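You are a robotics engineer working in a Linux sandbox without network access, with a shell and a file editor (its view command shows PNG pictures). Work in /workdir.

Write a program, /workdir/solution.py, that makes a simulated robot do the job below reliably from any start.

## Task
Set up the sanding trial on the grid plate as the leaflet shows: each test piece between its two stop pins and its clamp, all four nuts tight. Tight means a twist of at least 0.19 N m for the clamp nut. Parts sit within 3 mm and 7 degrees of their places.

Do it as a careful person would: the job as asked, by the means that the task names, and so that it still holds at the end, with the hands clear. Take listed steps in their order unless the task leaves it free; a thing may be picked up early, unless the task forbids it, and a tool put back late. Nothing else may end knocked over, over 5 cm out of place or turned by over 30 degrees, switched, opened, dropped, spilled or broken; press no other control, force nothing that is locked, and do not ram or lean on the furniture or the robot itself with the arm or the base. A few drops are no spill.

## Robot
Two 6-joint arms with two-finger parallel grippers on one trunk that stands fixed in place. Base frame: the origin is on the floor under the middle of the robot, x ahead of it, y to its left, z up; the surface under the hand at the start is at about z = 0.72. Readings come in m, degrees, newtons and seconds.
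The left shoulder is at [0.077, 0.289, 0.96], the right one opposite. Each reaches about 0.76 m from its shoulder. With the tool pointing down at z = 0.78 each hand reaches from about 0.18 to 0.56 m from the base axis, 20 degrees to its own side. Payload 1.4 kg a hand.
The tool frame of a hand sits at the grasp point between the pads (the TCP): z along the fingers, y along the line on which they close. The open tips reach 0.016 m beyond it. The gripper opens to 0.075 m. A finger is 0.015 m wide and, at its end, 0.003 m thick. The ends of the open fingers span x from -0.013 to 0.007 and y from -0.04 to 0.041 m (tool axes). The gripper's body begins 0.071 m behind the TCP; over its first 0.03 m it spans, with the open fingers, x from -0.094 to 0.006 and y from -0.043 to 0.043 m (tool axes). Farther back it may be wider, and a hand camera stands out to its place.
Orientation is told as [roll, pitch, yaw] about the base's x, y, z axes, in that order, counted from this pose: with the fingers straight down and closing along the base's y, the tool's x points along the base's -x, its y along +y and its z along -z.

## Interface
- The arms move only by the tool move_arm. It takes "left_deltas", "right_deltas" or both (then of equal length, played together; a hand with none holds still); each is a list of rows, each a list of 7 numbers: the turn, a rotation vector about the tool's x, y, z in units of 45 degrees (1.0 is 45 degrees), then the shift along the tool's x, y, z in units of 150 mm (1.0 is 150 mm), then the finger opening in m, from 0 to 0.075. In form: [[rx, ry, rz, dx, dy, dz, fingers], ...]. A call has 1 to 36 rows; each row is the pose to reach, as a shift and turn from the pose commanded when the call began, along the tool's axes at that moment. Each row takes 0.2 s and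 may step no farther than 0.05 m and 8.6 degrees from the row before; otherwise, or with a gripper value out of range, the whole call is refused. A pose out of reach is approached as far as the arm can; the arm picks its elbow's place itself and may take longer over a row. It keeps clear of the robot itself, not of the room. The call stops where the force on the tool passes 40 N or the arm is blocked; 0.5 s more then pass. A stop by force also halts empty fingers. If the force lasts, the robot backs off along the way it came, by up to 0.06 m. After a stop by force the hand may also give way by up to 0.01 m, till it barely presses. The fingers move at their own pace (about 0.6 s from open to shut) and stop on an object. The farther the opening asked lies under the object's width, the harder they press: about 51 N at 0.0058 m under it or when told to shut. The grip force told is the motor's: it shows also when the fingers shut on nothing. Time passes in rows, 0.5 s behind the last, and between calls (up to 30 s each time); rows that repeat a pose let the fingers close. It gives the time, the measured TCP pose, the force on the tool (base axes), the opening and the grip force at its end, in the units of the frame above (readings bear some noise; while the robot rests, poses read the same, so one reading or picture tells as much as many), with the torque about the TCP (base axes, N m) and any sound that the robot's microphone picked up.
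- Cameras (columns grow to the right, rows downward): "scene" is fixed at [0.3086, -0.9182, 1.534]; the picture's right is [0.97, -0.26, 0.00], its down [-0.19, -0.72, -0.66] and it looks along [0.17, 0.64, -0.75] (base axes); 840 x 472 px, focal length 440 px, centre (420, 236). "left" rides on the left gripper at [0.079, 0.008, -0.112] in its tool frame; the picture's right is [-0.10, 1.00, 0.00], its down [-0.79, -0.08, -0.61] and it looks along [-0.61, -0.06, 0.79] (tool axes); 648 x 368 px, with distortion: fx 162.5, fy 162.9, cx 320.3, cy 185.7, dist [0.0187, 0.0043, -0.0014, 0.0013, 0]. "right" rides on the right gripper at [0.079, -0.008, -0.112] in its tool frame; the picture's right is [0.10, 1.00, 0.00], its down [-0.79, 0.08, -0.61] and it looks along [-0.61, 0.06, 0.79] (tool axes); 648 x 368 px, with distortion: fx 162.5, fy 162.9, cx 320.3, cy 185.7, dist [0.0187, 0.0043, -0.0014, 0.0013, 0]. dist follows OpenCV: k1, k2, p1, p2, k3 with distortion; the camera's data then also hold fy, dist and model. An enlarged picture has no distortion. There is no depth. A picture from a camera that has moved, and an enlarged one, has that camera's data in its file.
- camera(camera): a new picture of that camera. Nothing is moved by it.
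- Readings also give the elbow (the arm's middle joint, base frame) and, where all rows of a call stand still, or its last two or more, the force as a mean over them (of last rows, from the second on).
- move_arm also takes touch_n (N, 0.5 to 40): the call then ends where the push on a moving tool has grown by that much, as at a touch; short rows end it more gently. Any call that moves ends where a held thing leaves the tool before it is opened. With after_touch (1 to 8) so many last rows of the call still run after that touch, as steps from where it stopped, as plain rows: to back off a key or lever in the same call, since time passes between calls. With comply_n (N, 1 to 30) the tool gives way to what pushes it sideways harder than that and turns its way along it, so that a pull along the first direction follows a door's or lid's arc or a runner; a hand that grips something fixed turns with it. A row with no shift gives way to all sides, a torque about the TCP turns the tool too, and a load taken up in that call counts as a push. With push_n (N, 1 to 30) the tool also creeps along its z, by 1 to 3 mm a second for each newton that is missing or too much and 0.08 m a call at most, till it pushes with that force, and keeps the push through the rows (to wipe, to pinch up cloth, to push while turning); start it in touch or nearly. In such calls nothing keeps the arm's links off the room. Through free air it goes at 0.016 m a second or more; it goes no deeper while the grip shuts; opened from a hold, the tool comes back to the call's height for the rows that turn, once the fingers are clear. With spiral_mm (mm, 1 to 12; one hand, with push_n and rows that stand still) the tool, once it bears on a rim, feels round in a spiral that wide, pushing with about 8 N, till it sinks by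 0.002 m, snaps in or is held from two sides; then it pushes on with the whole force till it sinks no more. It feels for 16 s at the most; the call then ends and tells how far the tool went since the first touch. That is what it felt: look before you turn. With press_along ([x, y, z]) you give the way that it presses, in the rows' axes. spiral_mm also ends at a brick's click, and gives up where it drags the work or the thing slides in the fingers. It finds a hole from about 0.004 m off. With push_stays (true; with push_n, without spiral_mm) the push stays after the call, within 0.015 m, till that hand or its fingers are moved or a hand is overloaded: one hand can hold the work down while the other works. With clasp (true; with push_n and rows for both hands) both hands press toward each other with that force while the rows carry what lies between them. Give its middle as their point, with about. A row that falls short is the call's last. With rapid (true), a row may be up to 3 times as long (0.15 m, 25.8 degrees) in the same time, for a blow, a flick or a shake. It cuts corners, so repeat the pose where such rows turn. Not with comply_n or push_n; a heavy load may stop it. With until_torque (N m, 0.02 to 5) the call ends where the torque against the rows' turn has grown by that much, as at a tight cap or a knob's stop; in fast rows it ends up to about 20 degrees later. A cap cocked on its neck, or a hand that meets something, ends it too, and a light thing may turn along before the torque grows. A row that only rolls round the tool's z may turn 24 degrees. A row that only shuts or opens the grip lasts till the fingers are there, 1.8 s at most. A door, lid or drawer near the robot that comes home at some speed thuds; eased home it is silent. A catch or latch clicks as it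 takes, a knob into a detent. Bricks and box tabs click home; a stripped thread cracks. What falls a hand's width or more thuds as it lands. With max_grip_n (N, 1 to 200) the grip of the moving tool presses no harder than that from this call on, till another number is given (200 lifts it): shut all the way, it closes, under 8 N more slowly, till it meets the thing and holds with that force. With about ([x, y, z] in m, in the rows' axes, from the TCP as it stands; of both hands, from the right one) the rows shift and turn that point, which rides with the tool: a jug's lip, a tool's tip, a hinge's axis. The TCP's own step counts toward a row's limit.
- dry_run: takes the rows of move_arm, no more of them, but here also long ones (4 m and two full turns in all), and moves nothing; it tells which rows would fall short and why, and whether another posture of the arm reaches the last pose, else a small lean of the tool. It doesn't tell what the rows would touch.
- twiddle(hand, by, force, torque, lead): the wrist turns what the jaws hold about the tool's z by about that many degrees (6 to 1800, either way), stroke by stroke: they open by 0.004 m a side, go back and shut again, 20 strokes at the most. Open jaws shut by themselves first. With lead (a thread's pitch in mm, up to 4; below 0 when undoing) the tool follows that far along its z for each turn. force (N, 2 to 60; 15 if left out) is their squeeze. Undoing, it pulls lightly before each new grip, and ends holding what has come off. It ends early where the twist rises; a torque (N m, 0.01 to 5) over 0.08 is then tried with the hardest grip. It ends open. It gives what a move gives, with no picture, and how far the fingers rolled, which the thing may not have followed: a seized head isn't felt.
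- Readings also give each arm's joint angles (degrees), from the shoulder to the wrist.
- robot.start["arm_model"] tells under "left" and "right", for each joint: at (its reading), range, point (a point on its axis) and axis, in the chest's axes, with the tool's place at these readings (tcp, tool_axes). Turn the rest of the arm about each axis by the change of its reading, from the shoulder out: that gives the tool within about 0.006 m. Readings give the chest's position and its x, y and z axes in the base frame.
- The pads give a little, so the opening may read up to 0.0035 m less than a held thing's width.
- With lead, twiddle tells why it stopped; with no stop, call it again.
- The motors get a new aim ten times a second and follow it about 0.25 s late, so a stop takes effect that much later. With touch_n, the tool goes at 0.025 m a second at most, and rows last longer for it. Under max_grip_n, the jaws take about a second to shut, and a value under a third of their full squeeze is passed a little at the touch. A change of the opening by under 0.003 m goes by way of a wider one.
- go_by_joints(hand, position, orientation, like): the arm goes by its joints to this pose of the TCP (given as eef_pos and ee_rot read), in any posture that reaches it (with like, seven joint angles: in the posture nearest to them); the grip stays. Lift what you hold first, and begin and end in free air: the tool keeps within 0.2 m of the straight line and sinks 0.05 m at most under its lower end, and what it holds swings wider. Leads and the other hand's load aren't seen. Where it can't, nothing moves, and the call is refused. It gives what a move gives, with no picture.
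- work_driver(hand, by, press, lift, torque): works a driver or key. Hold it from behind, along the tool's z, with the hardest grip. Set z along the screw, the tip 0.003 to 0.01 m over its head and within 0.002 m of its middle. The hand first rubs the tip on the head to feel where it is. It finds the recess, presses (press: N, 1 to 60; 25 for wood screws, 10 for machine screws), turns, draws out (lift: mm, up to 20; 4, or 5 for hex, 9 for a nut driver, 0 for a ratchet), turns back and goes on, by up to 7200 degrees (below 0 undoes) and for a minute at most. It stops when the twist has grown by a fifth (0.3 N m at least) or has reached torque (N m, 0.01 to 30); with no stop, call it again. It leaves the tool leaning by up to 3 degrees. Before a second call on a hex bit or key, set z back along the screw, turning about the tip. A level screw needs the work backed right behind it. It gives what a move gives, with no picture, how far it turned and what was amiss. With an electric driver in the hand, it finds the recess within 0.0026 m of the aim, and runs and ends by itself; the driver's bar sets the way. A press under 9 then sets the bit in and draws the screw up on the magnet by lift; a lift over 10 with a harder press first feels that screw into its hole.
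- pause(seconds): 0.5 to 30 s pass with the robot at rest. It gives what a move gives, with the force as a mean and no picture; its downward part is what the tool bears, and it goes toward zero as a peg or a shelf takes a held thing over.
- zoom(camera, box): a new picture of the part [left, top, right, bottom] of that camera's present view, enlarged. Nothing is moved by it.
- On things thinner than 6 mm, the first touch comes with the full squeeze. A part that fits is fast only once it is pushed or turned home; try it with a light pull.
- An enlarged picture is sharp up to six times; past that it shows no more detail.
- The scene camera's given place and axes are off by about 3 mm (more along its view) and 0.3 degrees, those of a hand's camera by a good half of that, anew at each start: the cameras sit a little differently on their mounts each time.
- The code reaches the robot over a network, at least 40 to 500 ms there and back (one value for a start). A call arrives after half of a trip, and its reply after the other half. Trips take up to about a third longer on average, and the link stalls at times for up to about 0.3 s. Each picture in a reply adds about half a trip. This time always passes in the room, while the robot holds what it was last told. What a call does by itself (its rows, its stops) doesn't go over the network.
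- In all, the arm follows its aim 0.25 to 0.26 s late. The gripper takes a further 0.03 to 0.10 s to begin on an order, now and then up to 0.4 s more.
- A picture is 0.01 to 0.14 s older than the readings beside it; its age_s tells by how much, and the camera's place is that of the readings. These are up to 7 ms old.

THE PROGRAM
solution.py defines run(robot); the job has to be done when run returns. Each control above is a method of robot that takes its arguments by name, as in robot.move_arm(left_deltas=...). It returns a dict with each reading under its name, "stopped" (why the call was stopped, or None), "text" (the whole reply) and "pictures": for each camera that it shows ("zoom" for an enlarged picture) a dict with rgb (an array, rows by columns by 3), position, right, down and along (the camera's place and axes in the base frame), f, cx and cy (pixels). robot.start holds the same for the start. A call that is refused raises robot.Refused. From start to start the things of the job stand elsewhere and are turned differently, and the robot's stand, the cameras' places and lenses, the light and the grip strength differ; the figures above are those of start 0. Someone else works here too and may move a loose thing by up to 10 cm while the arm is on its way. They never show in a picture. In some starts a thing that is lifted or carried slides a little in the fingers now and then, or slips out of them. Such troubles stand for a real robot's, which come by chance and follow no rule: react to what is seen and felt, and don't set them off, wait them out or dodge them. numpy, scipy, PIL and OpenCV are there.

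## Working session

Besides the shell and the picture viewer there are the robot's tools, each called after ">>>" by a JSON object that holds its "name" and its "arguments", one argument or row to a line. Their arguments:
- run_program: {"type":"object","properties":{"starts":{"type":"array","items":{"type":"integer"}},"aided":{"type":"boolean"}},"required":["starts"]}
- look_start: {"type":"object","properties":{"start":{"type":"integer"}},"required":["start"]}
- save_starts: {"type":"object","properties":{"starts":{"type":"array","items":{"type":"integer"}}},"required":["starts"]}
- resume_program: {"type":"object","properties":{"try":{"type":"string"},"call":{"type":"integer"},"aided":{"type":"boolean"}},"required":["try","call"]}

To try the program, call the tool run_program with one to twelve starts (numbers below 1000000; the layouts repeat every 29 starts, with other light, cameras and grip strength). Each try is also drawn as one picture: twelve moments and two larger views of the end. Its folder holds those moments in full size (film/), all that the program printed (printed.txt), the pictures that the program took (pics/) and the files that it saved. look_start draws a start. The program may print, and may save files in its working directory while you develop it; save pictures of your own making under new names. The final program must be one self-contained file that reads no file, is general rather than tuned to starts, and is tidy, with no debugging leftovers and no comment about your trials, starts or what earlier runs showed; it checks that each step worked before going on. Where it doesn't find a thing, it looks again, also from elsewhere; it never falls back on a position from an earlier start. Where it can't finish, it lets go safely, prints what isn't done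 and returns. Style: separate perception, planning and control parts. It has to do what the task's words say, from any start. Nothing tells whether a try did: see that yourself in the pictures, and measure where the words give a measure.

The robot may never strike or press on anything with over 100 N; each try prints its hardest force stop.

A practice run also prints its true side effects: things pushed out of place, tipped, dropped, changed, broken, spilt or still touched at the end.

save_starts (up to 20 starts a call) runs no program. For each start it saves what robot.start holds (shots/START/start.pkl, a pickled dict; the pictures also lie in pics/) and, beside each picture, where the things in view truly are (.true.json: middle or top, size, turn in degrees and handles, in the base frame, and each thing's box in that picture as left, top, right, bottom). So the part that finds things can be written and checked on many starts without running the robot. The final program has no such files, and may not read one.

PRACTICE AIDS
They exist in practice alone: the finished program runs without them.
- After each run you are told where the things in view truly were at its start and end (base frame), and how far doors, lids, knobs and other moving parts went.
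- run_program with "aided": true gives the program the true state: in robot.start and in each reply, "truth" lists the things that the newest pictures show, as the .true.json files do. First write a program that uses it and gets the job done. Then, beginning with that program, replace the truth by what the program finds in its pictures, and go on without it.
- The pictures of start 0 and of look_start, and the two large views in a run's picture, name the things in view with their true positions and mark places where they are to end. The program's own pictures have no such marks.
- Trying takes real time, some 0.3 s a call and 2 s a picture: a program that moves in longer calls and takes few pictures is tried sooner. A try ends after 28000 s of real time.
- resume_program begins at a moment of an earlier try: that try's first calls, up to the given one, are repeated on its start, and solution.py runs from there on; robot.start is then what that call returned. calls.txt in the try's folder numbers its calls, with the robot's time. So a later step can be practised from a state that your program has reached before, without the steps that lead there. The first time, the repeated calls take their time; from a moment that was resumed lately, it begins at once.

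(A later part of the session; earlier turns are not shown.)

```bash
cd /workdir && cat src/3_perception.py
```

```text
# ======================================================================================
# Perception
# ======================================================================================

# Weights on the logarithms of red, green and blue that make a colour stand out; any one of several may do.
CONTRAST = {
    "shade": [(-0.33, -0.34, -0.33)], "black": [(0.2, -1.3, 0.1), (0.1, 0, -1.1), (-0.9, 0, 0)],
    "blue": [(-1, 0, 1)], "not blue": [(1, 0, -1)], "red": [(1, -1, 0)], "yellow": [(0.5, 0.5, -1)],
    "wood": [(1, 0, -1)], "grey": [(1, -2, 1), (-0.4, -0.5, -0.4)], "steel": [(1.5, -1, 0.5)],
}


FINGER = np.array([(-55, -60, 21), (-13, -28, 7.3), (15.5, -6, 2.3)])     # z, front edge and thickness in mm


def finger_solids(opening):
    """Both fingers, each as two convex solids in the tool's frame."""
    solids = []
    for side in (-1, 1):
        cuts = [np.array([(x, side * (opening / 2 / MM + y), z) for x in (6, front) for y in (0, thick)]) * MM
                for z, front, thick in FINGER]
        solids += [np.r_[cuts[0], cuts[1]], np.r_[cuts[1], cuts[2]]]
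    return solids


def colour_cast(rgb):
    """The gains that undo a camera's tint, taken from the green of the table."""
    pixels = cv2.GaussianBlur(rgb, (0, 0), 1.5).reshape(-1, 3).astype(np.float32) + 1
    green = pixels[(2 * pixels[:, 1] > 1.12 * (pixels[:, 0] + pixels[:, 2])) & (pixels[:, 1] > pixels[:, 0])
                   & (pixels[:, 1] > 50)]
    if len(green) < 1000:
        return np.ones(3, np.float32)
    return (np.array([0.79, 1.0, 0.87]) / np.median(green / green[:, 1:2], axis=0)).astype(np.float32)


class View:
    """One picture, with the pose of its camera and the part of it that the gripper hides."""

    def __init__(self, picture, gains):
        self.log = np.log(picture["rgb"].astype(np.float32) * gains + 6)
        self.focal = np.array([picture["f"], picture.get("fy", picture["f"])])
        self.centre = np.array([picture["cx"], picture["cy"]])
        self.lens = picture.get("dist")
        left, _, right = np.linalg.svd(np.stack([picture[k] for k in ("right", "down", "along")], 1))
        self.pose = frame(picture["position"], left @ right)
        self.hidden = np.zeros(self.log.shape[:2], np.uint8)
        self._colours = None

    def pixels(self, points):
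        seen = apply(inv(self.pose), points)
        depth = np.maximum(seen[..., 2], 1e-3)
        x, y = seen[..., 0] / depth, seen[..., 1] / depth
        if self.lens is not None:
            k1, k2, p1, p2, k3 = self.lens
            r2 = np.minimum(x * x + y * y, 12)
            gain = 1 + r2 * (k1 + r2 * (k2 + r2 * k3))
            x, y = (x * gain + 2 * p1 * x * y + p2 * (r2 + 2 * x * x),
                    y * gain + 2 * p2 * x * y + p1 * (r2 + 2 * y * y))
        return np.stack([x, y], -1) * self.focal + self.centre - 0.5

    def on_level(self, pixel, height):
        """Where the ray through a pixel meets a level, or None."""
        flat = (np.asarray(pixel, float) + 0.5 - self.centre) / self.focal
        if self.lens is not None:
            flat = cv2.undistortPoints(flat.reshape(1, 1, 2), np.eye(3), np.asarray(self.lens, float)).ravel()
        ray = self.pose[:3, :3] @ np.r_[flat, 1]
        if ray[2] > -0.15 * np.linalg.norm(ray):
            return None
        return self.pose[:3, 3] + ray * (height - self.pose[2, 3]) / ray[2]

    def scale(self, point):
        """Pixels to a metre at a point."""
        return self.focal[0] / max(apply(inv(self.pose), point)[2], 0.02)

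    def covers(self, pixels):
        return ((pixels >= 0) & (pixels <= np.array(self.hidden.shape[::-1]) - 1)).all(-1)

    def sample(self, pixels, colour):
        """A colour's contrasts at a grid of pixels; NaN where the picture shows nothing."""
        grid = np.clip(pixels, -1e4, 1e4).astype(np.float32)
        values = cv2.remap(self.log, grid, None, cv2.INTER_LINEAR) @ np.array(CONTRAST[colour], np.float32).T
        hidden = cv2.remap(self.hidden, grid, None, cv2.INTER_NEAREST)
        return np.where((self.covers(pixels) & (hidden == 0))[..., None], values, np.nan)

    def at(self, points, image):
        """An image's values where a grid of points shows in this picture, and zero where it does not."""
        pixels = np.clip(self.pixels(points), -1e4, 1e4).astype(np.float32)
        return cv2.remap(np.float32(image * (self.hidden == 0)), pixels, None, cv2.INTER_LINEAR)

    def silhouette(self, solids, origin=(0, 0), shape=None):
        mask = np.zeros(self.hidden.shape if shape is None else shape, np.uint8)
        for solid in solids:
            corners = np.clip(self.pixels(solid) - origin, -5000, 5000)
            cv2.fillConvexPoly(mask, cv2.convexHull(np.round(corners * 16).astype(np.int32)), 1, shift=4)
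        return mask

    def hide(self, solids, margin=1.0 * MM):
        width = 2 * int(np.ceil(margin * self.focal[0] / 0.14)) + 1
        self.hidden |= cv2.dilate(self.silhouette(solids), np.ones((width, width), np.uint8))

    def without(self, things):
        """The same picture with these things hidden too."""
        self.colours()
        view = copy.copy(self)
        view.hidden = self.hidden.copy()
        view.hide([solid for thing in things for solid in thing.solids
                   if apply(inv(self.pose), solid)[:, 2].min() > 0.01])
        return view

    def colours(self):
        """A mask of each colour that the job's things have, and of the table's green."""
        if self._colours is None:
            log = cv2.GaussianBlur(self.log, (0, 0), 0.7)
            red, blue, light = log[..., 0] - log[..., 1], log[..., 2] - log[..., 1], log.mean(-1)
            green = (red + blue < -0.19) & (red < -0.07)
            usual = np.median(light[(self.hidden == 0) & (light > np.percentile(light, 30))])
            yellow = (cv2.dilate(np.uint8((blue < -0.75) & (red < 0.55)), np.ones((5, 5))) > 0) & (blue < -0.5)
            vivid = {"blue": blue - red > 0.38, "red": (red > 0.55) & (blue > -0.4), "yellow": yellow,
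                     "wood": (red > 0.1) & (blue < -0.22) & ~yellow}
            plain = ~np.any(list(vivid.values()), axis=0)
            black = (light < usual - 0.72) | (~green & plain & (light < usual - 0.5))
            self._colours = dict(vivid, green=green, black=black & ~vivid["blue"] & ~vivid["red"],
                                 grey=plain & ~green)
        return self._colours


@dataclass
class Marks:
    """Model points, and how far each was seen from its place along a direction in the picture."""
    points: np.ndarray
    pixels: np.ndarray
    normals: np.ndarray
    noise: np.ndarray
    is_edge: np.ndarray
    sought: int = 0

    @staticmethod
    def join(parts):
        names = ("points", "pixels", "normals", "noise", "is_edge")
        return Marks(*(np.concatenate([getattr(p, n) for p in parts]) for n in names), sum(p.sought for p in parts))


def edge_marks(view, points, normals, colour, reach):
    """Looks along each outward normal for the place where the colour's contrast falls off."""
    if not len(points):
        return Marks(np.zeros((0, 3)), np.zeros((0, 2)), np.zeros((0, 2)), np.zeros(0), np.zeros(0))
    reach = int(np.ceil(reach))
    start = view.pixels(points)
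    steps = np.arange(-reach - 2, reach + 3)
    line = start[:, None] + steps[:, None] * normals[:, None]
    along = normals[:, None, ::-1] * (1, -1)
    profile = np.mean([view.sample(line + side * along, colour) for side in (-1, 0, 1)], axis=0)
    drop = (profile[:, :-4] + 2 * profile[:, 1:-3] - 2 * profile[:, 3:-1] - profile[:, 4:]).max(-1) / 3
    visible = np.isfinite(drop[:, reach - 1:reach + 2]).all(1)
    liking = np.nan_to_num(drop, nan=-9) * (1 - 0.4 * (steps[2:-2] / reach) ** 2)
    best = np.clip(liking.argmax(1), 1, 2 * reach - 1)
    before, peak, after = (drop[np.arange(len(points)), best + k] for k in (-1, 0, 1))
    good = visible & (peak > 0.1) & (peak >= before) & (peak >= after)
    offset = best - reach + 0.5 * (before - after) / (before - 2 * peak + after - 1e-9)
    count = good.sum()
    noise = (0.45 + 0.06 * reach) * np.sqrt(max(1, count / 80))
    return Marks(points[good], (start + offset[:, None] * normals)[good], normals[good],
                 np.full(count, noise), np.ones(count), visible.sum())


def outline_marks(view, solids, colour, reach):
    """Edge marks along the joint silhouette of convex solids."""
    hulls = []
    for solid in solids:
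        pixels = view.pixels(solid)
        hulls.append(cv2.convexHull(pixels.astype(np.float32), returnPoints=False).ravel())
    points, normals = [np.zeros((0, 3))], [np.zeros((0, 2))]
    for solid, hull in zip(solids, hulls):
        corners = np.r_[solid[hull], solid[hull[:1]]]
        lengths = np.linalg.norm(np.diff(view.pixels(corners), axis=0), axis=1) + 1e-9
        ends = np.cumsum(lengths)
        places = np.linspace(0, ends[-1], int(np.clip(ends[-1] / 3, 16, 160)), endpoint=False)
        side = np.searchsorted(ends, places, side="right")
        run = corners[side + 1] - corners[side]
        found = corners[side + 1] - run * ((ends[side] - places) / lengths[side])[:, None]
        pixels = view.pixels(found)
        tangent = view.pixels(found + 0.01 * run) - pixels
        outward = tangent[:, ::-1] * (1, -1) / (np.linalg.norm(tangent, axis=1)[:, None] + 1e-12)
        free = np.ones(len(found), bool)
        for other, other_hull in zip(solids, hulls):
            if other is not solid:
                contour = view.pixels(other[other_hull]).astype(np.float32)
                free &= [cv2.pointPolygonTest(contour, tuple(p), False) < 0 for p in pixels + 2 * outward]
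        points.append(found[free])
        normals.append(outward[free])
    return edge_marks(view, np.concatenate(points), np.concatenate(normals), colour, reach)


def spot_marks(view, points, seen, blur):
    """Marks for points that were found again in both directions."""
    points, seen = np.reshape(points, (-1, 3)), np.reshape(seen, (-1, 3))
    noise = np.array([np.hypot(0.25, blur * view.scale(p)) for p in points])
    return Marks(np.tile(points, (2, 1)), np.tile(view.pixels(seen), (2, 1)), np.repeat(np.eye(2), len(points), 0),
                 np.tile(noise, 2), np.zeros(2 * len(points)))


def flat_patch(view, pose, centre, half, step):
    """The brightness of a square of the plate's face, as if seen from straight above."""
    line = np.arange(-half, half + 1) * step
    grid = np.stack([*np.meshgrid(line, line, indexing="ij"), np.zeros((len(line),) * 2)], -1)
    return np.exp(-view.sample(view.pixels(apply(pose, centre + grid)), "shade")[..., 0]), grid


def hole_marks(view, pose, reach):
    step, half = 0.5 * MM, 14
    slack = int(np.ceil(reach / step))
    line = np.arange(-half, half + 1) * step
    template = np.clip((np.hypot(*np.meshgrid(line, line)) - 3.7 * MM) / MM, 0, 1).astype(np.float32)
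    holes, seen = [], []
    for hole in HOLES[view.covers(view.pixels(apply(pose, HOLES)))]:
        patch, _ = flat_patch(view, pose, hole, half + slack, step)
        if np.isnan(patch[slack:-slack, slack:-slack]).any():
            continue
        face = np.nanmedian(patch)
        match = cv2.matchTemplate(np.fmin(patch, face).astype(np.float32), template, cv2.TM_CCOEFF_NORMED)
        i, j = np.unravel_index(match.argmax(), match.shape)
        if match[i, j] > 0.62 and 0 < i < 2 * slack and 0 < j < 2 * slack:
            peak = [0.5 * (a - c) / (a - 2 * b + c - 1e-9) for a, b, c in (match[i - 1:i + 2, j], match[i, j - 1:j + 2])]
            holes.append(hole)
            seen.append(hole + np.array([i + peak[0] - slack, j + peak[1] - slack, 0]) * step)
    return spot_marks(view, apply(pose, np.reshape(holes, (-1, 3))), apply(pose, np.reshape(seen, (-1, 3))),
                      0.15 * MM + 0.03 * reach)


def letter_marks(view, pose):
    letters, seen = [], []
    for letter in LETTERS:
        patch, grid = flat_patch(view, pose, letter, 24, 0.4 * MM)
        if np.isfinite(patch).all():
            ink = np.clip((0.8 - patch / np.median(patch)) / 0.3, 0, 1)
            if 80 < ink.sum() < 700 and ink.sum() - ink[2:-2, 2:-2].sum() < 2:
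                letters.append(letter)
                seen.append(letter + np.average(grid.reshape(-1, 3), axis=0, weights=ink.ravel()))
    return spot_marks(view, apply(pose, np.reshape(letters, (-1, 3))), apply(pose, np.reshape(seen, (-1, 3))),
                      0.4 * MM)


def rim_marks(view, pose, reach):
    """Edge marks along the four edges of the plate's face."""
    corners = apply(pose, [(PLATE_NEAR, -PLATE_SIDE, 0), (PLATE_FAR, -PLATE_SIDE, 0),
                           (PLATE_FAR, PLATE_SIDE, 0), (PLATE_NEAR, PLATE_SIDE, 0)])
    runs = np.repeat(np.roll(corners, -1, 0) - corners, 40, 0)
    points = np.repeat(corners, 40, 0) + runs * np.tile(np.linspace(0.03, 0.97, 40), 4)[:, None]
    tangent = view.pixels(points + 0.002 * runs) - view.pixels(points)
    normals = tangent[:, ::-1] * (-1, 1) / (np.linalg.norm(tangent, axis=1)[:, None] + 1e-12)
    marks = edge_marks(view, points, normals, "steel", max(2, reach * view.scale(pose[:3, 3])))
    marks.noise *= 2
    return marks


@dataclass
class Fit:
    """How a model has to be moved, about a pivot, to match a picture."""
    twist: np.ndarray
    spread: np.ndarray
    edges: float        # share of the visible outline that matches
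    spots: int          # holes and letters that match


def fit_model(view, measure, reaches, prior, pivot):
    """Moves a model until the marks from measure(motion, reach) agree with it, within a prior spread."""
    weight = np.zeros((7, 7))
    weight[:6, :6], weight[6, 6] = np.linalg.inv(prior), 1 / 0.4 ** 2
    state = np.zeros(7)             # the twist, and how much wider than life the edges look
    for reach in reaches:
        motion = nudge(state, pivot)
        marks = measure(motion, reach)
        points = apply(inv(motion), marks.points)

        def misses(x):
            gaps = ((view.pixels(apply(nudge(x, pivot), points)) - marks.pixels) * marks.normals).sum(1)
            return gaps + x[6] * marks.is_edge

        for tolerance in (8, 4, 2, 1.5, 1.5):
            miss = misses(state)
            slopes = np.stack([(misses(state + 1e-5 * e) - miss) / 1e-5 for e in np.eye(7)], 1)
            trust = 1 / (marks.noise ** 2 + (miss / tolerance) ** 2) / (1 + (miss / (3 * tolerance * marks.noise)) ** 2)
            information = slopes.T @ (slopes * trust[:, None]) + weight
            state = state - np.linalg.solve(information, slopes.T @ (trust * miss) + weight @ state)
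    allowed = np.where(marks.is_edge, 0.3 * MM * view.scale(pivot), 2 * marks.noise)
    close = np.abs(misses(state)) < np.clip(allowed, 1.5, np.where(marks.is_edge, 2.2, np.inf))
    return Fit(state[:6], np.linalg.inv(information)[:6, :6],
               (close * marks.is_edge).sum() / max(marks.sought, 12), int((close * (1 - marks.is_edge)).sum()) // 2)


def fit_plate(view, things, clamps, prior, pivot):
    """Fits the plate, as far as it shows between the things, and the clamps that sit on its studs."""
    view = view.without([thing for thing in things if thing not in clamps])
    face = view.without(clamps)
    outlines = [apply(shifted(clamp.pose, *min((stud - clamp.pose[:3, 3] for stud in STUD_FEET), key=np.linalg.norm)), solid)
                for clamp in clamps for solid in (CLAMP.solids[0], CLAMP.faces[0][0])
                if distance(clamp.pose, view.pose) < 0.2]
    doubt = np.sqrt(np.trace((twist_map(frame(pivot), np.zeros(3)) @ prior @ twist_map(frame(pivot), np.zeros(3)).T)[:2, :2]))

    def measure(pose, reach):
        marks = [rim_marks(face, pose, reach)]
        if reach < 13 * MM:
            marks.append(hole_marks(face, pose, reach))
            for solid in outlines:
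                marks.append(outline_marks(view, [apply(pose, solid)], "blue", max(2, reach * view.scale(solid[0]))))
                marks[-1].noise *= 3
        if reach < 3 * MM:
            marks.append(letter_marks(face, pose))
        return Marks.join(marks)

    reaches = [r * MM for r in (30, 16) if doubt > r * MM / 3] + [np.clip(4 * doubt, 6 * MM, 12 * MM), 2.5 * MM]
    return fit_model(view, measure, reaches, prior, pivot)


def fit_solids(view, groups, reach, prior, pivot):
    """Fits groups of (solids, colour) that move as one, starting from up to reach off."""
    def measure(motion, pixels):
        return Marks.join([outline_marks(view, [apply(motion, s) for s in solids], colour, pixels)
                           for solids, colour in groups])

    first = max(4.0, reach * view.scale(groups[0][0][0].mean(0)))
    return fit_model(view, measure, np.geomspace(first, 3, 4), prior, pivot)


def find_plate(view):
    """The plate's rough pose in the frame of the view's camera pose: a grey rectangle on green."""
    step = 4 * MM
    xs, ys = np.arange(0.1, 0.8, step), np.arange(-0.8, 0.5, step)
    height = TABLE_HEIGHT - TABLE
    colours = view.colours()
    votes = view.at(np.stack(np.meshgrid(xs, ys, height, indexing="ij"), -1)[:, :, 0],
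                    (colours["grey"] & ~colours["black"]) * 1.0 - colours["green"])
    x, y = np.meshgrid(*[np.arange(-62, 63) * step] * 2, indexing="ij")
    best, pose = 0.0, None
    for yaw in np.arange(-44, 45, 2) * DEG:
        u, v = x * np.cos(yaw) + y * np.sin(yaw), y * np.cos(yaw) - x * np.sin(yaw)
        outside = np.maximum(np.maximum(PLATE_NEAR - u, u - PLATE_FAR), np.abs(v) - PLATE_SIDE)
        shape = (outside < 0) / (outside < 0).sum() - ((outside > 0) & (outside < 0.02)) / ((outside > 0) & (outside < 0.02)).sum()
        match = cv2.filter2D(votes, -1, shape.astype(np.float32), borderType=cv2.BORDER_CONSTANT)[xs < 0.6]
        i, j = np.unravel_index(match.argmax(), match.shape)
        if match[i, j] > best:
            best, pose = match[i, j], level(xs[i], ys[j], height, yaw)
    return pose if best > 0.9 else None


def surface_at(point):
    on_plate = PLATE_NEAR < point[0] < PLATE_FAR and abs(point[1]) < PLATE_SIDE
    return 0.0 if on_plate else TABLE


def colour_mask(view, kind):
    """The pixels that may belong to a kind of part. Glare makes black look grey, which counts off the plate."""
    colours = view.colours()
    if kind is RACK:
        return colours["wood"] | colours["black"]
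    if kind.vivid:
        return colours[kind.colour]
    x, y = np.meshgrid(np.linspace(PLATE_NEAR, PLATE_FAR, 9), np.linspace(-PLATE_SIDE, PLATE_SIDE, 13))
    points = np.array([(*spot, z) for spot in zip(x.ravel(), y.ravel()) for z in (TABLE, 0)])
    points = points[apply(inv(view.pose), points)[:, 2] > 0.02]
    on_plate = cv2.dilate(view.silhouette([points] if len(points) else []), np.ones((5, 5), np.uint8)) > 0
    return (colours["black"] & (kind.colour == "black")) | (colours["grey"] & ~on_plate)


def find_things(view, kind, lean=0):
    """Everything in a picture that has the colour and the silhouette of a kind of part resting at a lean."""
    rest = kind.resting(lean)
    mask = (colour_mask(view, kind) & (view.hidden == 0)).astype(np.uint8)
    votes = ((2.0 * mask - 1) * (view.hidden == 0)).astype(np.float32)
    solids = [apply(rest, solid) for solid in kind.solids]
    middle = np.concatenate(solids).mean(0)
    symmetry = Thing(kind, rest).symmetry
    count, labels, stats, centres = cv2.connectedComponentsWithStats(mask)
    found = []
    for blob in range(1, count):
        spot = view.on_level(centres[blob], middle[2] + TABLE) if stats[blob, 4] >= 12 else None
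        if spot is None or np.linalg.norm(spot[:2]) > 0.8:
            continue
        spot = view.on_level(centres[blob], middle[2] + surface_at(spot))
        here = []
        for yaw in np.arange(0, max(symmetry, 1e-3), 7.5 * DEG):
            pose = level(*spot, yaw) @ frame(-middle)
            placed = [apply(pose, solid) for solid in solids]
            pixels = view.pixels(np.concatenate(placed))
            area = cv2.contourArea(cv2.convexHull(pixels.astype(np.float32)))
            if not 0.4 < stats[blob, 4] / max(area, 1) < 4.5 or area > 60000:
                continue
            border = int(max(2, 0.1 * np.sqrt(area)))
            origin = np.floor(pixels.min(0)) - border
            shape = (np.ceil(pixels.max(0)) + border - origin + 1).astype(int)
            inner = view.silhouette(placed, origin, shape[::-1])
            ring = cv2.dilate(inner, np.ones((2 * border + 1,) * 2, np.uint8)) - inner
            template = (0.6 * inner / inner.sum() - 0.4 * ring / ring.sum()).astype(np.float32)
            play = (np.maximum(stats[blob, 2:4] - shape, 0) // 2 + 3 * border).astype(int)
            window = cv2.warpAffine(votes, np.c_[np.eye(2), play - origin], tuple(shape + 2 * play), flags=cv2.INTER_NEAREST)
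            match = cv2.matchTemplate(window, template, cv2.TM_CCORR)
            for i, j in np.argwhere((match > 0.55) & (match == cv2.dilate(match, np.ones((9, 9))))):
                moved = view.on_level(centres[blob] + (j, i) - play, spot[2])
                if moved is not None:
                    here.append(Thing(kind, shifted(pose, *(moved - spot)) @ rest, float(match[i, j])))
        found += here
    return distinct(found)


def same_place(a, b):
    return np.linalg.norm((a.middle - b.middle)[:2]) < 0.65 * a.kind.size[:2].min()


def distinct(things):
    """The best of the things that stand in the same place."""
    kept = []
    for thing in sorted(things, key=lambda t: -t.score):
        if not any(same_place(thing, other) for other in kept):
            kept.append(thing)
    return kept


def colour_share(view, thing):
    """How much of a thing's silhouette has its colour; None if the picture shows too little of it."""
    blends_in = thing.kind.colour == "grey" and any(surface_at(corner) > TABLE for corner in thing.corners)
    if blends_in or not view.covers(view.pixels(thing.corners)).all():
        return None
    inside = view.silhouette(thing.solids[:1]) > 0
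    shown = inside & (view.hidden == 0)
    if shown.sum() < max(20, 0.6 * inside.sum()):
        return None
    return colour_mask(view, thing.kind)[shown].mean()


def refine(view, thing, spread, reach, axes=np.eye(3)):
    """A thing fitted to its outline in a picture; spread holds its doubt in mm and degrees along the axes."""
    turn = np.kron(np.eye(2), axes)
    prior = turn @ np.diag((np.array(spread) * np.repeat([MM, DEG], 3)) ** 2) @ turn.T
    outlines = [thing.solids] + [thing.solids[:1]] * (thing.kind is PIN and not thing.seated)
    faces = [([apply(thing.pose, face)], colour) for face, colour in thing.kind.faces]
    fit = fit_solids(view, [(solids, thing.kind.colour) for solids in outlines] + faces, reach, prior, thing.middle)
    return Thing(thing.kind, nudge(fit.twist, thing.middle) @ thing.pose, fit.edges, thing.seated)


def refine_resting(view, thing, reach, height_doubt=1.0):
    turn = 8 if thing.symmetry else 0.01
    return refine(view, thing, (reach / MM, reach / MM, height_doubt, 0.1, 0.1, turn), reach)


CELL = 10 * MM


class Bench:
    """What is known to lie where."""

    def __init__(self):
        self.plate = Thing(PLATE, np.eye(4))
        self.studs = [Thing(STUD, frame(foot)) for foot in STUD_FEET]
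        self.placed, self.loose = [], []
        self.fallen = set()                               # the kinds of which one may lie tipped over
        self.spots = np.stack(np.meshgrid(np.arange(-0.3, 0.4, CELL), np.arange(-0.6, 0.6, CELL), TABLE), -1)[:, :, 0]
        self.bare = np.zeros(self.spots.shape[:2], bool)  # the spots where the table itself has been seen
        self.covered = self.bare.copy()                   # those where something else has been seen

    def of_kind(self, kind):
        return [thing for thing in self.loose if thing.kind is kind]

    def around(self, thing=None):
        return [other for other in [self.plate] + self.studs + self.placed + self.loose if other is not thing]

    def leaflet_height(self, points):
        """How high the leaflet is at these points: it is what rises, leaning back, behind the plate."""
        board = np.uint8(self.covered & ~self.bare & (self.spots[..., 0] > PLATE_FAR + 0.03))
        heights = TABLE + 1.7 * CELL * np.cumsum(cv2.morphologyEx(board, cv2.MORPH_OPEN, np.ones((21, 5))), axis=1)
        column, row = np.moveaxis(np.round((points - self.spots[0, 0])[..., :2] / CELL).astype(int), -1, 0)
        return heights[np.clip(row, 0, heights.shape[0] - 1), np.clip(column, 0, heights.shape[1] - 1)]

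    def on_table(self, thing):
        """Whether a thing lies on the plate or amid bare table, unlike a drawing on the leaflet."""
        near = np.linalg.norm((self.spots - thing.middle)[..., :2], axis=-1) < thing.kind.size.max() / 2 + 0.06
        return surface_at(thing.middle) > TABLE or self.bare[near].sum() > 0.15 * near.sum()

    def clear_view(self, view, thing):
        """The view without the things that may cover a thing or run together with it."""
        eye = view.pose[:3, 3]
        nearer = np.linalg.norm(thing.middle - eye)
        return view.without([other for other in self.studs + self.placed + self.loose
                             if other.kind is not RACK and not (other.kind is thing.kind and same_place(thing, other))
                             and other.corners[:, 2].max() > thing.middle[2]
                             and (other.kind.colour == thing.kind.colour or np.linalg.norm(other.middle - eye) < nearer)])

    def notice(self, view, kinds):
        """Brings the list of loose things up to date with a wide picture."""
        eye = view.pose[:3, 3]
        sight = 0.12 + 0.9 * (eye[2] - TABLE)

        def near(thing):
            return distance(view.pose, thing.pose) < sight

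        votes = view.at(self.spots, np.where(view.colours()["green"], 1, -1))
        ranges = np.linalg.norm((self.spots - eye)[..., :2], axis=-1)
        self.bare |= (votes > 0.5) & (ranges < 1.3 * sight)
        self.covered |= (votes < -0.5) & (ranges < 1.6 * sight)
        for thing in [t for t in self.loose if near(t)]:
            share = colour_share(self.clear_view(view, thing), thing)
            if share is not None and share < 0.35:
                self.loose.remove(thing)
        for kind in kinds:
            for thing in filter(near, self._sightings(view, kind)):
                if not self.on_table(thing) or any(other.kind is kind and same_place(thing, other) for other in self.placed):
                    continue
                thing = refine_resting(self.clear_view(view, thing), thing, 5 * MM, 0.3)
                if thing.score > (0.6 if kind.vivid else 0.72):
                    self._enter(thing)

    def _sightings(self, view, kind):
        racks = self.of_kind(RACK) if kind is PIN else []
        seated = [Thing(PIN, rack.pose @ seat, seated=True) for rack in racks for seat in RACK_SEATS]
        seated = [pin for pin in seated if (colour_share(view, pin) or 0) > 0.7]
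        leans = [lean for lean in kind.leans if lean == 0 or kind in self.fallen]
        return seated + [thing for lean in leans for thing in find_things(view.without(self.placed + seated), kind, lean)]

    def _enter(self, thing):
        rivals = [other for other in self.loose if {thing.kind, other.kind} != {PIN, RACK}
                  and (same_place(thing, other) or same_place(other, thing))]
        known = [other for other in rivals if other.kind is thing.kind and abs(lean_of(other.pose) - lean_of(thing.pose)) < 20 * DEG]
        if known:
            old = known[0]
            spare = yaw_of(thing.pose) - yaw_of(old.pose) - thing.turned_from(old.pose)
            old.pose, old.score, old.seated = nudge(np.r_[np.zeros(5), -spare], thing.middle) @ thing.pose, thing.score, thing.seated
        elif all((other.kind.vivid, other.score) < (thing.kind.vivid, thing.score) for other in rivals):
            self.loose = [other for other in self.loose if other not in rivals]
            self.loose.append(thing)
```

```bash
cd /workdir && cat src/4_planning.py
```

```text
# ======================================================================================
# Planning
# ======================================================================================

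JOINTS = [0, 1, 3, 4, 5, 6]


class Chain:
    """An arm's kinematics as its joints read, in the base frame."""

    def __init__(self, model, chest):
        self.at = np.array(model["at"])[JOINTS] * DEG
        self.limits = np.array(model["range"])[JOINTS] * DEG
        self.limits[2] = 20 * DEG, 160 * DEG
        self.points = apply(chest, np.array(model["point"])[JOINTS])
        self.axes = np.array(model["axis"])[JOINTS] @ chest[:3, :3].T
        self.axes /= np.linalg.norm(self.axes, axis=1)[:, None]
        self.tool = chest @ frame(model["tcp"], Rotation.from_matrix(np.array(model["tool_axes"]).T).as_matrix())
        self.shoulder = self.points[0]
        wrist = self.points[5] + self.axes[5] * ((self.points[4] - self.points[5]) @ self.axes[5])
        self.wrist = np.r_[apply(inv(self.tool), wrist), 1]
        self.lengths = np.linalg.norm(np.diff(np.r_[self.points[1:4], [wrist]], axis=0), axis=1)
        self.posture = self._posture(self.tool)
        self.signs = np.sign(np.diag([self._posture(self.forward(self.at + turn)[0]) - self.posture
                                      for turn in np.eye(6) * DEG]))

    def forward(self, angles):
        """The tool's pose, and a point on each joint's axis with its direction."""
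        pose, points, axes = np.eye(4), [], []
        for point, axis, angle in zip(self.points, self.axes, angles - self.at):
            points.append(apply(pose, point))
            axes.append(pose[:3, :3] @ axis)
            pose = pose @ nudge(np.r_[0, 0, 0, axis * angle], point)
        return pose @ self.tool, np.array(points), np.array(axes)

    def _posture(self, tools):
        upper, fore, hand = self.lengths
        x, y, z = np.moveaxis((tools @ self.wrist)[..., :3] - self.shoulder, -1, 0)
        bearing = np.arctan2(y, x)
        outward, across = (np.stack([np.cos(a), np.sin(a), 0 * a], -1) for a in (bearing, bearing + np.pi / 2))
        fingers = tools[..., :3, 2]
        pitch = np.arctan2((fingers * outward).sum(-1), -fingers[..., 2])
        out = np.hypot(x, y) - np.linalg.norm((self.points[1] - self.shoulder)[:2]) - hand * np.sin(pitch)
        up = z - (self.points[1] - self.shoulder)[2] + hand * np.cos(pitch)
        elbow = np.arccos(np.clip((out ** 2 + up ** 2 - upper ** 2 - fore ** 2) / (2 * upper * fore), -1, 1))
        lift = np.arctan2(out, up) - np.arctan2(fore * np.sin(elbow), upper + fore * np.cos(elbow))
        swing = np.arccos(np.clip((fingers * across).sum(-1), -1, 1))
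        roll = np.arctan2((tools[..., :3, 0] * across).sum(-1), (tools[..., :3, 1] * across).sum(-1))
        return np.stack([bearing, lift, elbow, -pitch - lift - elbow, swing, roll], -1)

    def solve(self, tools):
        """The joint angles, elbow up, for one tool pose or many."""
        return self.at + self.signs * (self._posture(tools) - self.posture)

    def torques(self, angles, load):
        """What each joint bears of the arm's weight and of a load in the hand."""
        pose, points, axes = self.forward(angles)
        masses = np.array([1.4, 1.0, 0.45, 0.4, 0.7, load])
        centres = np.r_[(points[1:3] + points[2:4]) / 2, points[4:6], apply(pose, [(-0.03, 0, -0.1), (0, 0, 0.01)])]
        moments = np.cross(centres - points[:, None], (0, 0, -9.81)) * np.triu(np.tile(masses, (6, 1)), -1)[..., None]
        return (moments.sum(1) * axes).sum(1)

    def room(self, tools):
        """Roughly how far the hand and its camera stay from the robot's body."""
        balls = np.array([(80, 0, -108, 31), (48, 0, -132, 54), (-36, 0, -64, 77), (-87, 0, -50, 51)]) * MM
        centres = balls[:, :3] @ tools[..., :3, :3].swapaxes(-1, -2) + tools[..., None, :3, 3]
        return (np.linalg.norm(np.maximum(np.abs(centres) - (0.156, 0.434, 0.841), 0), axis=-1) - balls[:, 3]).min(-1)

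    def margin(self, angles):
        """How far the joints stay from their limits; below zero where a pose is out of reach."""
        return np.minimum(angles - self.limits[:, 0], self.limits[:, 1] - angles).min(-1)


class Calibration:
    """A Kalman filter for where a hand truly is, in the plate's frame, when its joints read so.

    The state holds the plate's place in the base frame, the tilt of the robot's stand, the
    tool's offset on the wrist and, for each joint, a zero error, its sag under the arm's
    weight, its play and what is left over at the present posture.
    """
    PLATE, TILT, TOOL, ZERO, SAG, PLAY, REST = np.split(np.arange(36), [4, 6, 12, 18, 24, 30])
    REST_SPREAD = np.array([0.07, 0.05, 0.04, 0.1, 0.08, 0.07]) * DEG

    def __init__(self, chain, plate, angles):
        self.chain, self.angles, self.sides, self.load = chain, angles, np.zeros(6), 0.0
        self.state = np.zeros(36)
        self.state[self.PLATE] = *plate[:3, 3], yaw_of(plate)
        self.state[self.SAG] = np.array([0, 0.05, 0.05, 0.3, 0.3, 0]) * DEG
        self.state[self.PLAY] = np.array([-0.14, 0, 0, 0, 0, 0]) * DEG
        self.spread = np.diag(np.r_[
            0.03, 0.03, 0.003, 5 * DEG, [0.8 * DEG] * 2, [1.5 * MM] * 3, [0.7 * DEG] * 3,
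            np.array([1, 1, 1.5, 3, 3, 3]) * DEG,
            np.array([0.01, 0.1, 0.2, 0.5, 0.8, 0.01]) * DEG, np.array([0.05, 0.01, 0.01, 0.2, 0.1, 0.05]) * DEG,
            self.REST_SPREAD] ** 2)

    @property
    def plate(self):
        return nudge(np.r_[0, 0, 0, -self.state[self.TILT], 0], self.chain.shoulder) @ level(*self.state[self.PLATE])

    def _sides_at(self, angles):
        return np.clip(self.sides + (angles - self.angles) / (0.15 * DEG), -1, 1)

    def _kept_at(self, angles):
        turns = np.abs(angles - self.angles)
        return np.exp(-turns / (3 * DEG) - turns.max() / (30 * DEG) - 0.05)

    def _model(self, angles):
        """The motion from the read pose to the true one, and its slopes at the tool."""
        pose, points, axes = self.chain.forward(angles)
        torques = self.chain.torques(angles, self.load)
        sides = self._sides_at(angles)
        sides[1:5] = np.tanh(torques[1:5] / 0.15)
        kept = np.ones(6) if angles is self.angles else self._kept_at(angles)
        gains = np.c_[np.eye(6), np.diag(torques), np.diag(sides), np.diag(kept)]
        motion = base = inv(self.plate)
        for j, error in enumerate(gains @ self.state[self.ZERO[0]:]):
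            points[j], axis = apply(motion, points[j]), motion[:3, :3] @ axes[j]
            motion, axes[j] = nudge(np.r_[0, 0, 0, axis * error], points[j]) @ motion, axis
        tool = motion @ pose @ nudge(self.state[self.TOOL], np.zeros(3))
        tip = tool[:3, 3]
        by_base = twist_map(base @ frame(self.chain.shoulder), tip)
        slopes = np.c_[-by_base[:, :3], -twist_map(np.eye(4), tip)[:, 5], by_base[:, 3:5], twist_map(tool, tip),
                       np.c_[np.cross(axes, tip - points), axes].T @ gains]
        return tool @ inv(pose), slopes

    def follow(self, angles):
        """Takes note that the joints have moved."""
        keep = np.r_[np.ones(self.REST[0]), self._kept_at(angles)]
        self.sides, self.angles = self._sides_at(angles), angles
        self.state *= keep
        self.spread = self.spread * np.outer(keep, keep)
        self.spread[self.REST, self.REST] += self.REST_SPREAD ** 2 * (1 - keep[self.REST] ** 2)

    def true_pose(self, read):
        return self._model(self.angles)[0] @ read

    def doubt(self):
        """The spread of the true pose, as a twist about the tool."""
        slopes = self._model(self.angles)[1]
        return slopes @ self.spread @ slopes.T

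    def reading_for(self, goal):
        """The pose to be read, and its joint angles, when the tool is truly at goal; None if out of reach."""
        angles = self.angles
        for _ in range(3):
            read = inv(self._model(angles)[0]) @ goal
            angles = self.chain.solve(read)
        return (read, angles) if self.chain.margin(angles) > -0.5 * DEG else None

    def rough_angles(self, goals):
        return self.chain.solve(self.plate @ goals) - self.state[self.ZERO]

    def learn(self, read, seen, spread):
        """Takes in that the tool is at seen, within spread, with the present estimate already counted in."""
        slopes, before = self._model(self.angles)[1], self.doubt()
        gain = self.spread @ slopes.T @ np.linalg.inv(before)
        for _ in range(3):
            pose = self.true_pose(read)
            self.state += gain @ twist_between(pose, seen, pose[:3, 3])
        self.spread = self.spread - gain @ (before - spread) @ gain.T
        self.spread = (self.spread + self.spread.T) / 2


class Drive:
    """Keeps track of the pose that an arm's motors aim at, which leads the arm by its friction and its load."""
    FRICTION = np.array([0.17, 0.05, 0.12, 0.23, 0.28, 0.27]) * DEG
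    FRICTION_PER_TORQUE = 0.04 * DEG
    STIFFNESS = np.array([80, 80, 80, 10, 10, 10])
    SMALLEST_TURN = np.array([0.08, 0.1, 0.25, 0.25, 0.2, 0.2]) * DEG

    def __init__(self, chain, read):
        self.chain, self.aim, self.sides = chain, read, np.zeros(6)

    def lead(self, angles, load):
        torques = self.chain.torques(angles, load)
        sag = (torques - self.chain.torques(angles, 0.0)) / self.STIFFNESS
        return self.sides * (self.FRICTION + self.FRICTION_PER_TORQUE * np.abs(torques)) - sag

    def aims(self, angles, poses, load):
        """The aims that take the arm from these joint angles through the read poses."""
        aims = []
        for pose in poses:
            before, angles = angles, self.chain.solve(pose)
            self.sides = np.clip(self.sides + (angles - before) / self.SMALLEST_TURN, -1, 1)
            aims.append(self.chain.forward(angles + self.lead(angles, load))[0])
        return aims

    def revise(self, angles, load, trust):
        """Corrects the aim, by a share, from where the arm has come to rest in free air."""
        known = self.chain.solve(self.aim)
        self.aim = self.chain.forward(known + trust * (angles + self.lead(angles, load) - known))[0]


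OPEN = 0.075
TRAVEL = 40 * MM                    # fingertips and loads clear everything at this height over the plate
PAD = np.array([0, 0, 11.5 * MM])   # the spot between the pads that takes hold, in the tool's frame
BODY_CORNERS = np.array([(-94, -50, -71), (-94, 50, -71), (6, -60, -71), (6, 60, -71), (103, 0, -122)]) * MM


@dataclass(eq=False)
class Grasp:
    tool: np.ndarray        # the tool's pose in the thing's frame
    width: float

    @property
    def opening(self):
        return min(OPEN, self.width + 14 * MM)


@dataclass(eq=False)
class Leg:
    """One arm takes a thing with one grasp to a place: its final one, or one to change the grasp."""
    arm: object
    thing: Thing
    grasp: Grasp
    place: np.ndarray
    final: bool


def grasps_for(thing):
    """The ways to take a thing from above as it lies."""
    floor = thing.corners[:, 2].min()
    grasps = []
    for point, line, width in thing.kind.holds:
        across = thing.pose[:3, :3] @ line
        for side in (1, -1) if abs(across[2]) < 0.3 else ():
            for tilt in np.r_[-40:30:10 if thing.upright else 5, 30:51:5] * DEG:
                axes = tool_axes(np.arctan2(-side * across[0], side * across[1]), tilt)
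                tool = frame(apply(thing.pose, np.array(point) * MM) - axes @ PAD, axes)
                tool[2, 3] += max(0, floor + 2 * MM - lowest(tool))
                grasps.append(Grasp(inv(thing.pose) @ tool, width * MM))
    return grasps


def lowest(tools, load=np.zeros((0, 3))):
    """The height of the lowest point of the fingertips and of a load, given in the tool's frame."""
    points = np.r_[np.array([(-6, 0, 16), (6, 0, 16)]) * MM, load]
    return (tools[..., 2, :3] @ points.T).min(-1) + tools[..., 2, 3]


def hand_points(opening):
    """Points on the fingers, the gripper's body and the camera, in the tool's frame."""
    half = opening / 2 / MM
    points = [(x, side * (half + np.interp(z, FINGER[:, 0], FINGER[:, 2])), z)
              for z in (15.5, 8, 0, -13, -30, -55) for side in (-1, 1)
              for x in np.linspace(np.interp(z, FINGER[:, 0], FINGER[:, 1]), 6, 3 if z >= 0 else 5)]
    points += [(x, y, -71) for x in np.linspace(-94, 6, 6) for y in np.linspace(-1, 1, 6) * max(43, half + 25)]
    points += [(x, y, z) for x, z in ((69, -120), (89, -104), (103, -122)) for y in (-21, 0, 21)]
    return np.array(points) * MM


def clearance(tools, opening, things):
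    """The room around the hand at each of the tool poses; room above a thing counts threefold."""
    hand = hand_points(opening)
    points = hand @ tools[:, :3, :3].transpose(0, 2, 1) + tools[:, None, :3, 3]
    gaps = 3 * (points[..., 2] - TABLE)
    for thing in things:
        axes = rot((0, 0, yaw_of(thing.pose)))
        corners = thing.corners @ axes
        low, high = corners.min(0), corners.max(0)
        close = (points[..., 2] < high[2] + 0.01) & (np.abs(points - thing.middle)[..., :2].max(-1) < thing.kind.size.max() + 0.02)
        local = points[close] @ axes
        beside = np.linalg.norm(np.maximum(np.maximum(low - local, local - high), 0)[:, :2], axis=1)
        gaps[close] = np.minimum(gaps[close], np.maximum(beside, 3 * (local[:, 2] - high[2])))
    return (gaps - 0.07 * (16 * MM - hand[:, 2])).min(1)


def efforts(arm, bench, thing, poses, grasps, most_tilt=60 * DEG):
    """How awkward each grasp is for an arm with the thing at each pose; infinite where it cannot be done."""
    tools = np.array(poses)[:, None] @ np.array([grasp.tool for grasp in grasps])
    raised = tools.copy()
    raised[..., 2, 3] += TRAVEL - np.array([Thing(thing.kind, pose).corners[:, 2].min() for pose in poses])[:, None]
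    angles = arm.calibration.rough_angles(tools)
    margin = np.minimum(arm.chain.margin(angles), arm.chain.margin(arm.calibration.rough_angles(raised))) / DEG
    cost = np.where(margin > 4, (np.maximum(18 - margin, 0) / 10) ** 2, np.inf)
    cost += 0.3 * (angles[..., 5] / (90 * DEG)) ** 2 + 0.3 * ((angles[..., 4] - 90 * DEG) / (30 * DEG)) ** 2
    cost += np.minimum((np.maximum(25 * MM - arm.chain.room(arm.calibration.plate @ tools), 0) / (15 * MM)) ** 2, 6)
    tilts = np.arccos(np.clip(-tools[..., 2, 2], -1, 1))
    cost += np.where(tilts < most_tilt, 2 * (tilts / most_tilt) ** 2, np.inf)
    corners = BODY_CORNERS @ tools[..., :3, :3].swapaxes(-1, -2) + tools[..., None, :3, 3]
    leaflet = bench.leaflet_height(corners)
    cost += np.clip((leaflet + 0.03 - corners[..., 2]) * (leaflet > TABLE) / 0.015, 0, 6).max(-1)
    openings = np.array([grasp.opening for grasp in grasps])
    for opening in set(openings):
        chosen = np.isfinite(cost) & (openings == opening)
        room = clearance(tools[chosen], opening, bench.around(thing)) / MM
        cost[chosen] += np.where(room > 1, (np.maximum(6 - room, 0) / 3) ** 2, np.inf)
    return cost


def free_places(bench, thing, goal, lean=0):
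    """Poses on bare table, between where a thing is and where it goes, to put it down for a while."""
    radius = np.linalg.norm(thing.kind.size[:2]) / 2 + 12 * MM
    free = bench.bare | (np.linalg.norm((bench.spots - thing.middle)[..., :2], axis=-1) < radius + 0.02)
    room = (cv2.distanceTransform(free.astype(np.uint8), cv2.DIST_L2, 5) - 0.5) * CELL
    outlines = [cv2.convexHull(other.corners[:, :2].astype(np.float32)) for other in bench.around(thing)]
    spots = [(x, y) for x, y, _ in bench.spots[::2, ::2][room[::2, ::2] > radius]
             if all(cv2.pointPolygonTest(outline, (x, y), True) < -radius for outline in outlines)]
    spots.sort(key=lambda spot: np.linalg.norm(spot - thing.middle[:2]) + np.linalg.norm(spot - goal[:2, 3]))
    rest = thing.kind.resting(lean)
    return [level(x, y, TABLE, yaw) @ rest for x, y in spots[:24:2] + spots[24:200:8] for yaw in np.arange(0, 360, 30) * DEG]


def plan_legs(arms, bench, thing, goal, whim):
    """The first legs of the ways to bring a thing to its goal, the easiest first; whim shuffles that order a little."""
    kind, grasps = thing.kind, grasps_for(thing)

    def costs_at(places, grasps, most_tilt=60 * DEG):
        return np.array([efforts(arm, bench, thing, places, grasps, most_tilt) for arm in arms])

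    def ranked(costs, places, finals):
        for index in np.argsort(costs + whim * np.random.default_rng(whim).random((len(arms), 1, len(grasps))), axis=None)[:150]:
            a, p, g = np.unravel_index(index, costs.shape)
            if np.isfinite(costs[a, p, g]):
                dbg(quiet=("      leg", arms[a].side, "final" if p < finals else pp(places[p]), "cost", round(costs[a, p, g], 1), "tilts", [round(np.arctan2(-T[2, 0], -T[2, 2]) / DEG) for T in (thing.pose @ grasps[g].tool, places[p] @ grasps[g].tool)], "yaws", round(yaw_of(thing.pose @ grasps[g].tool) / DEG), round(yaw_of(places[p] @ grasps[g].tool) / DEG), "width", round(grasps[g].width / MM)))
                yield Leg(arms[a], thing, grasps[g], places[p], p < finals)

    goals = [goal @ level(0, 0, 0, yaw) for yaw in np.arange(0, 2 * np.pi - 1e-6, kind.symmetry or 15 * DEG)]
    take, fit = costs_at([thing.pose], grasps), costs_at(goals, grasps, (25 if kind in (NUT, CLAMP) else 60) * DEG)
    direct = take + fit
    easy = direct < (np.inf if kind is PIN else 4)
    yield from ranked(np.where(easy, direct, np.inf), goals, len(goals))
    spots = free_places(bench, thing, goal)
    rest = costs_at(spots, grasps)
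    onward = (rest + fit.min(1, keepdims=True)).min((0, 2))
    way = np.array([distance(spot, thing.pose) + distance(spot, goal) for spot in spots]) - distance(thing.pose, goal)
    relays = take + rest + (onward + 3 + 5 * way)[:, None]
    yield from ranked(np.concatenate([np.where(easy, np.inf, direct), relays], 1), goals + spots, len(goals))


def nut_hold(tilt):
    """The tool's pose on a nut that is to be turned."""
    return frame(tool_axes(0, tilt) @ -PAD + (0, 0, 10.5 * MM), tool_axes(0, tilt))


def turning_range(arm, place, tool):
    """The widest run of a nut's turns, clockwise, that an arm can follow with the tool so placed on it."""
    turns = yaw_of(arm.facing(place[:3, 3], 0, 0)) - yaw_of(place @ tool) + np.arange(140, -141, -5) * DEG
    easy = arm.is_easy(np.array([place @ level(0, 0, 0, turn) @ tool for turn in turns]))
    runs = np.split(np.arange(len(turns)), np.flatnonzero(np.diff(easy)) + 1)
    longest = max(runs, key=lambda run: easy[run].sum())
    return turns[longest[easy[longest]]]


def ways_to_turn(arms, place):
    """Each arm with each hold on a nut, the ones with long strokes and upright fingers first."""
    def merit(arm, tilt):
        return len(turning_range(arm, place, nut_hold(tilt))) + 8 * (not arm.parked) - abs(tilt) / (2 * DEG)

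    ways = [(arm, tilt * DEG) for arm in arms for tilt in (0, -10, -20, 10, 20)]
    return [(arm, nut_hold(tilt)) for arm, tilt in sorted(ways, key=lambda way: -merit(*way))]
```

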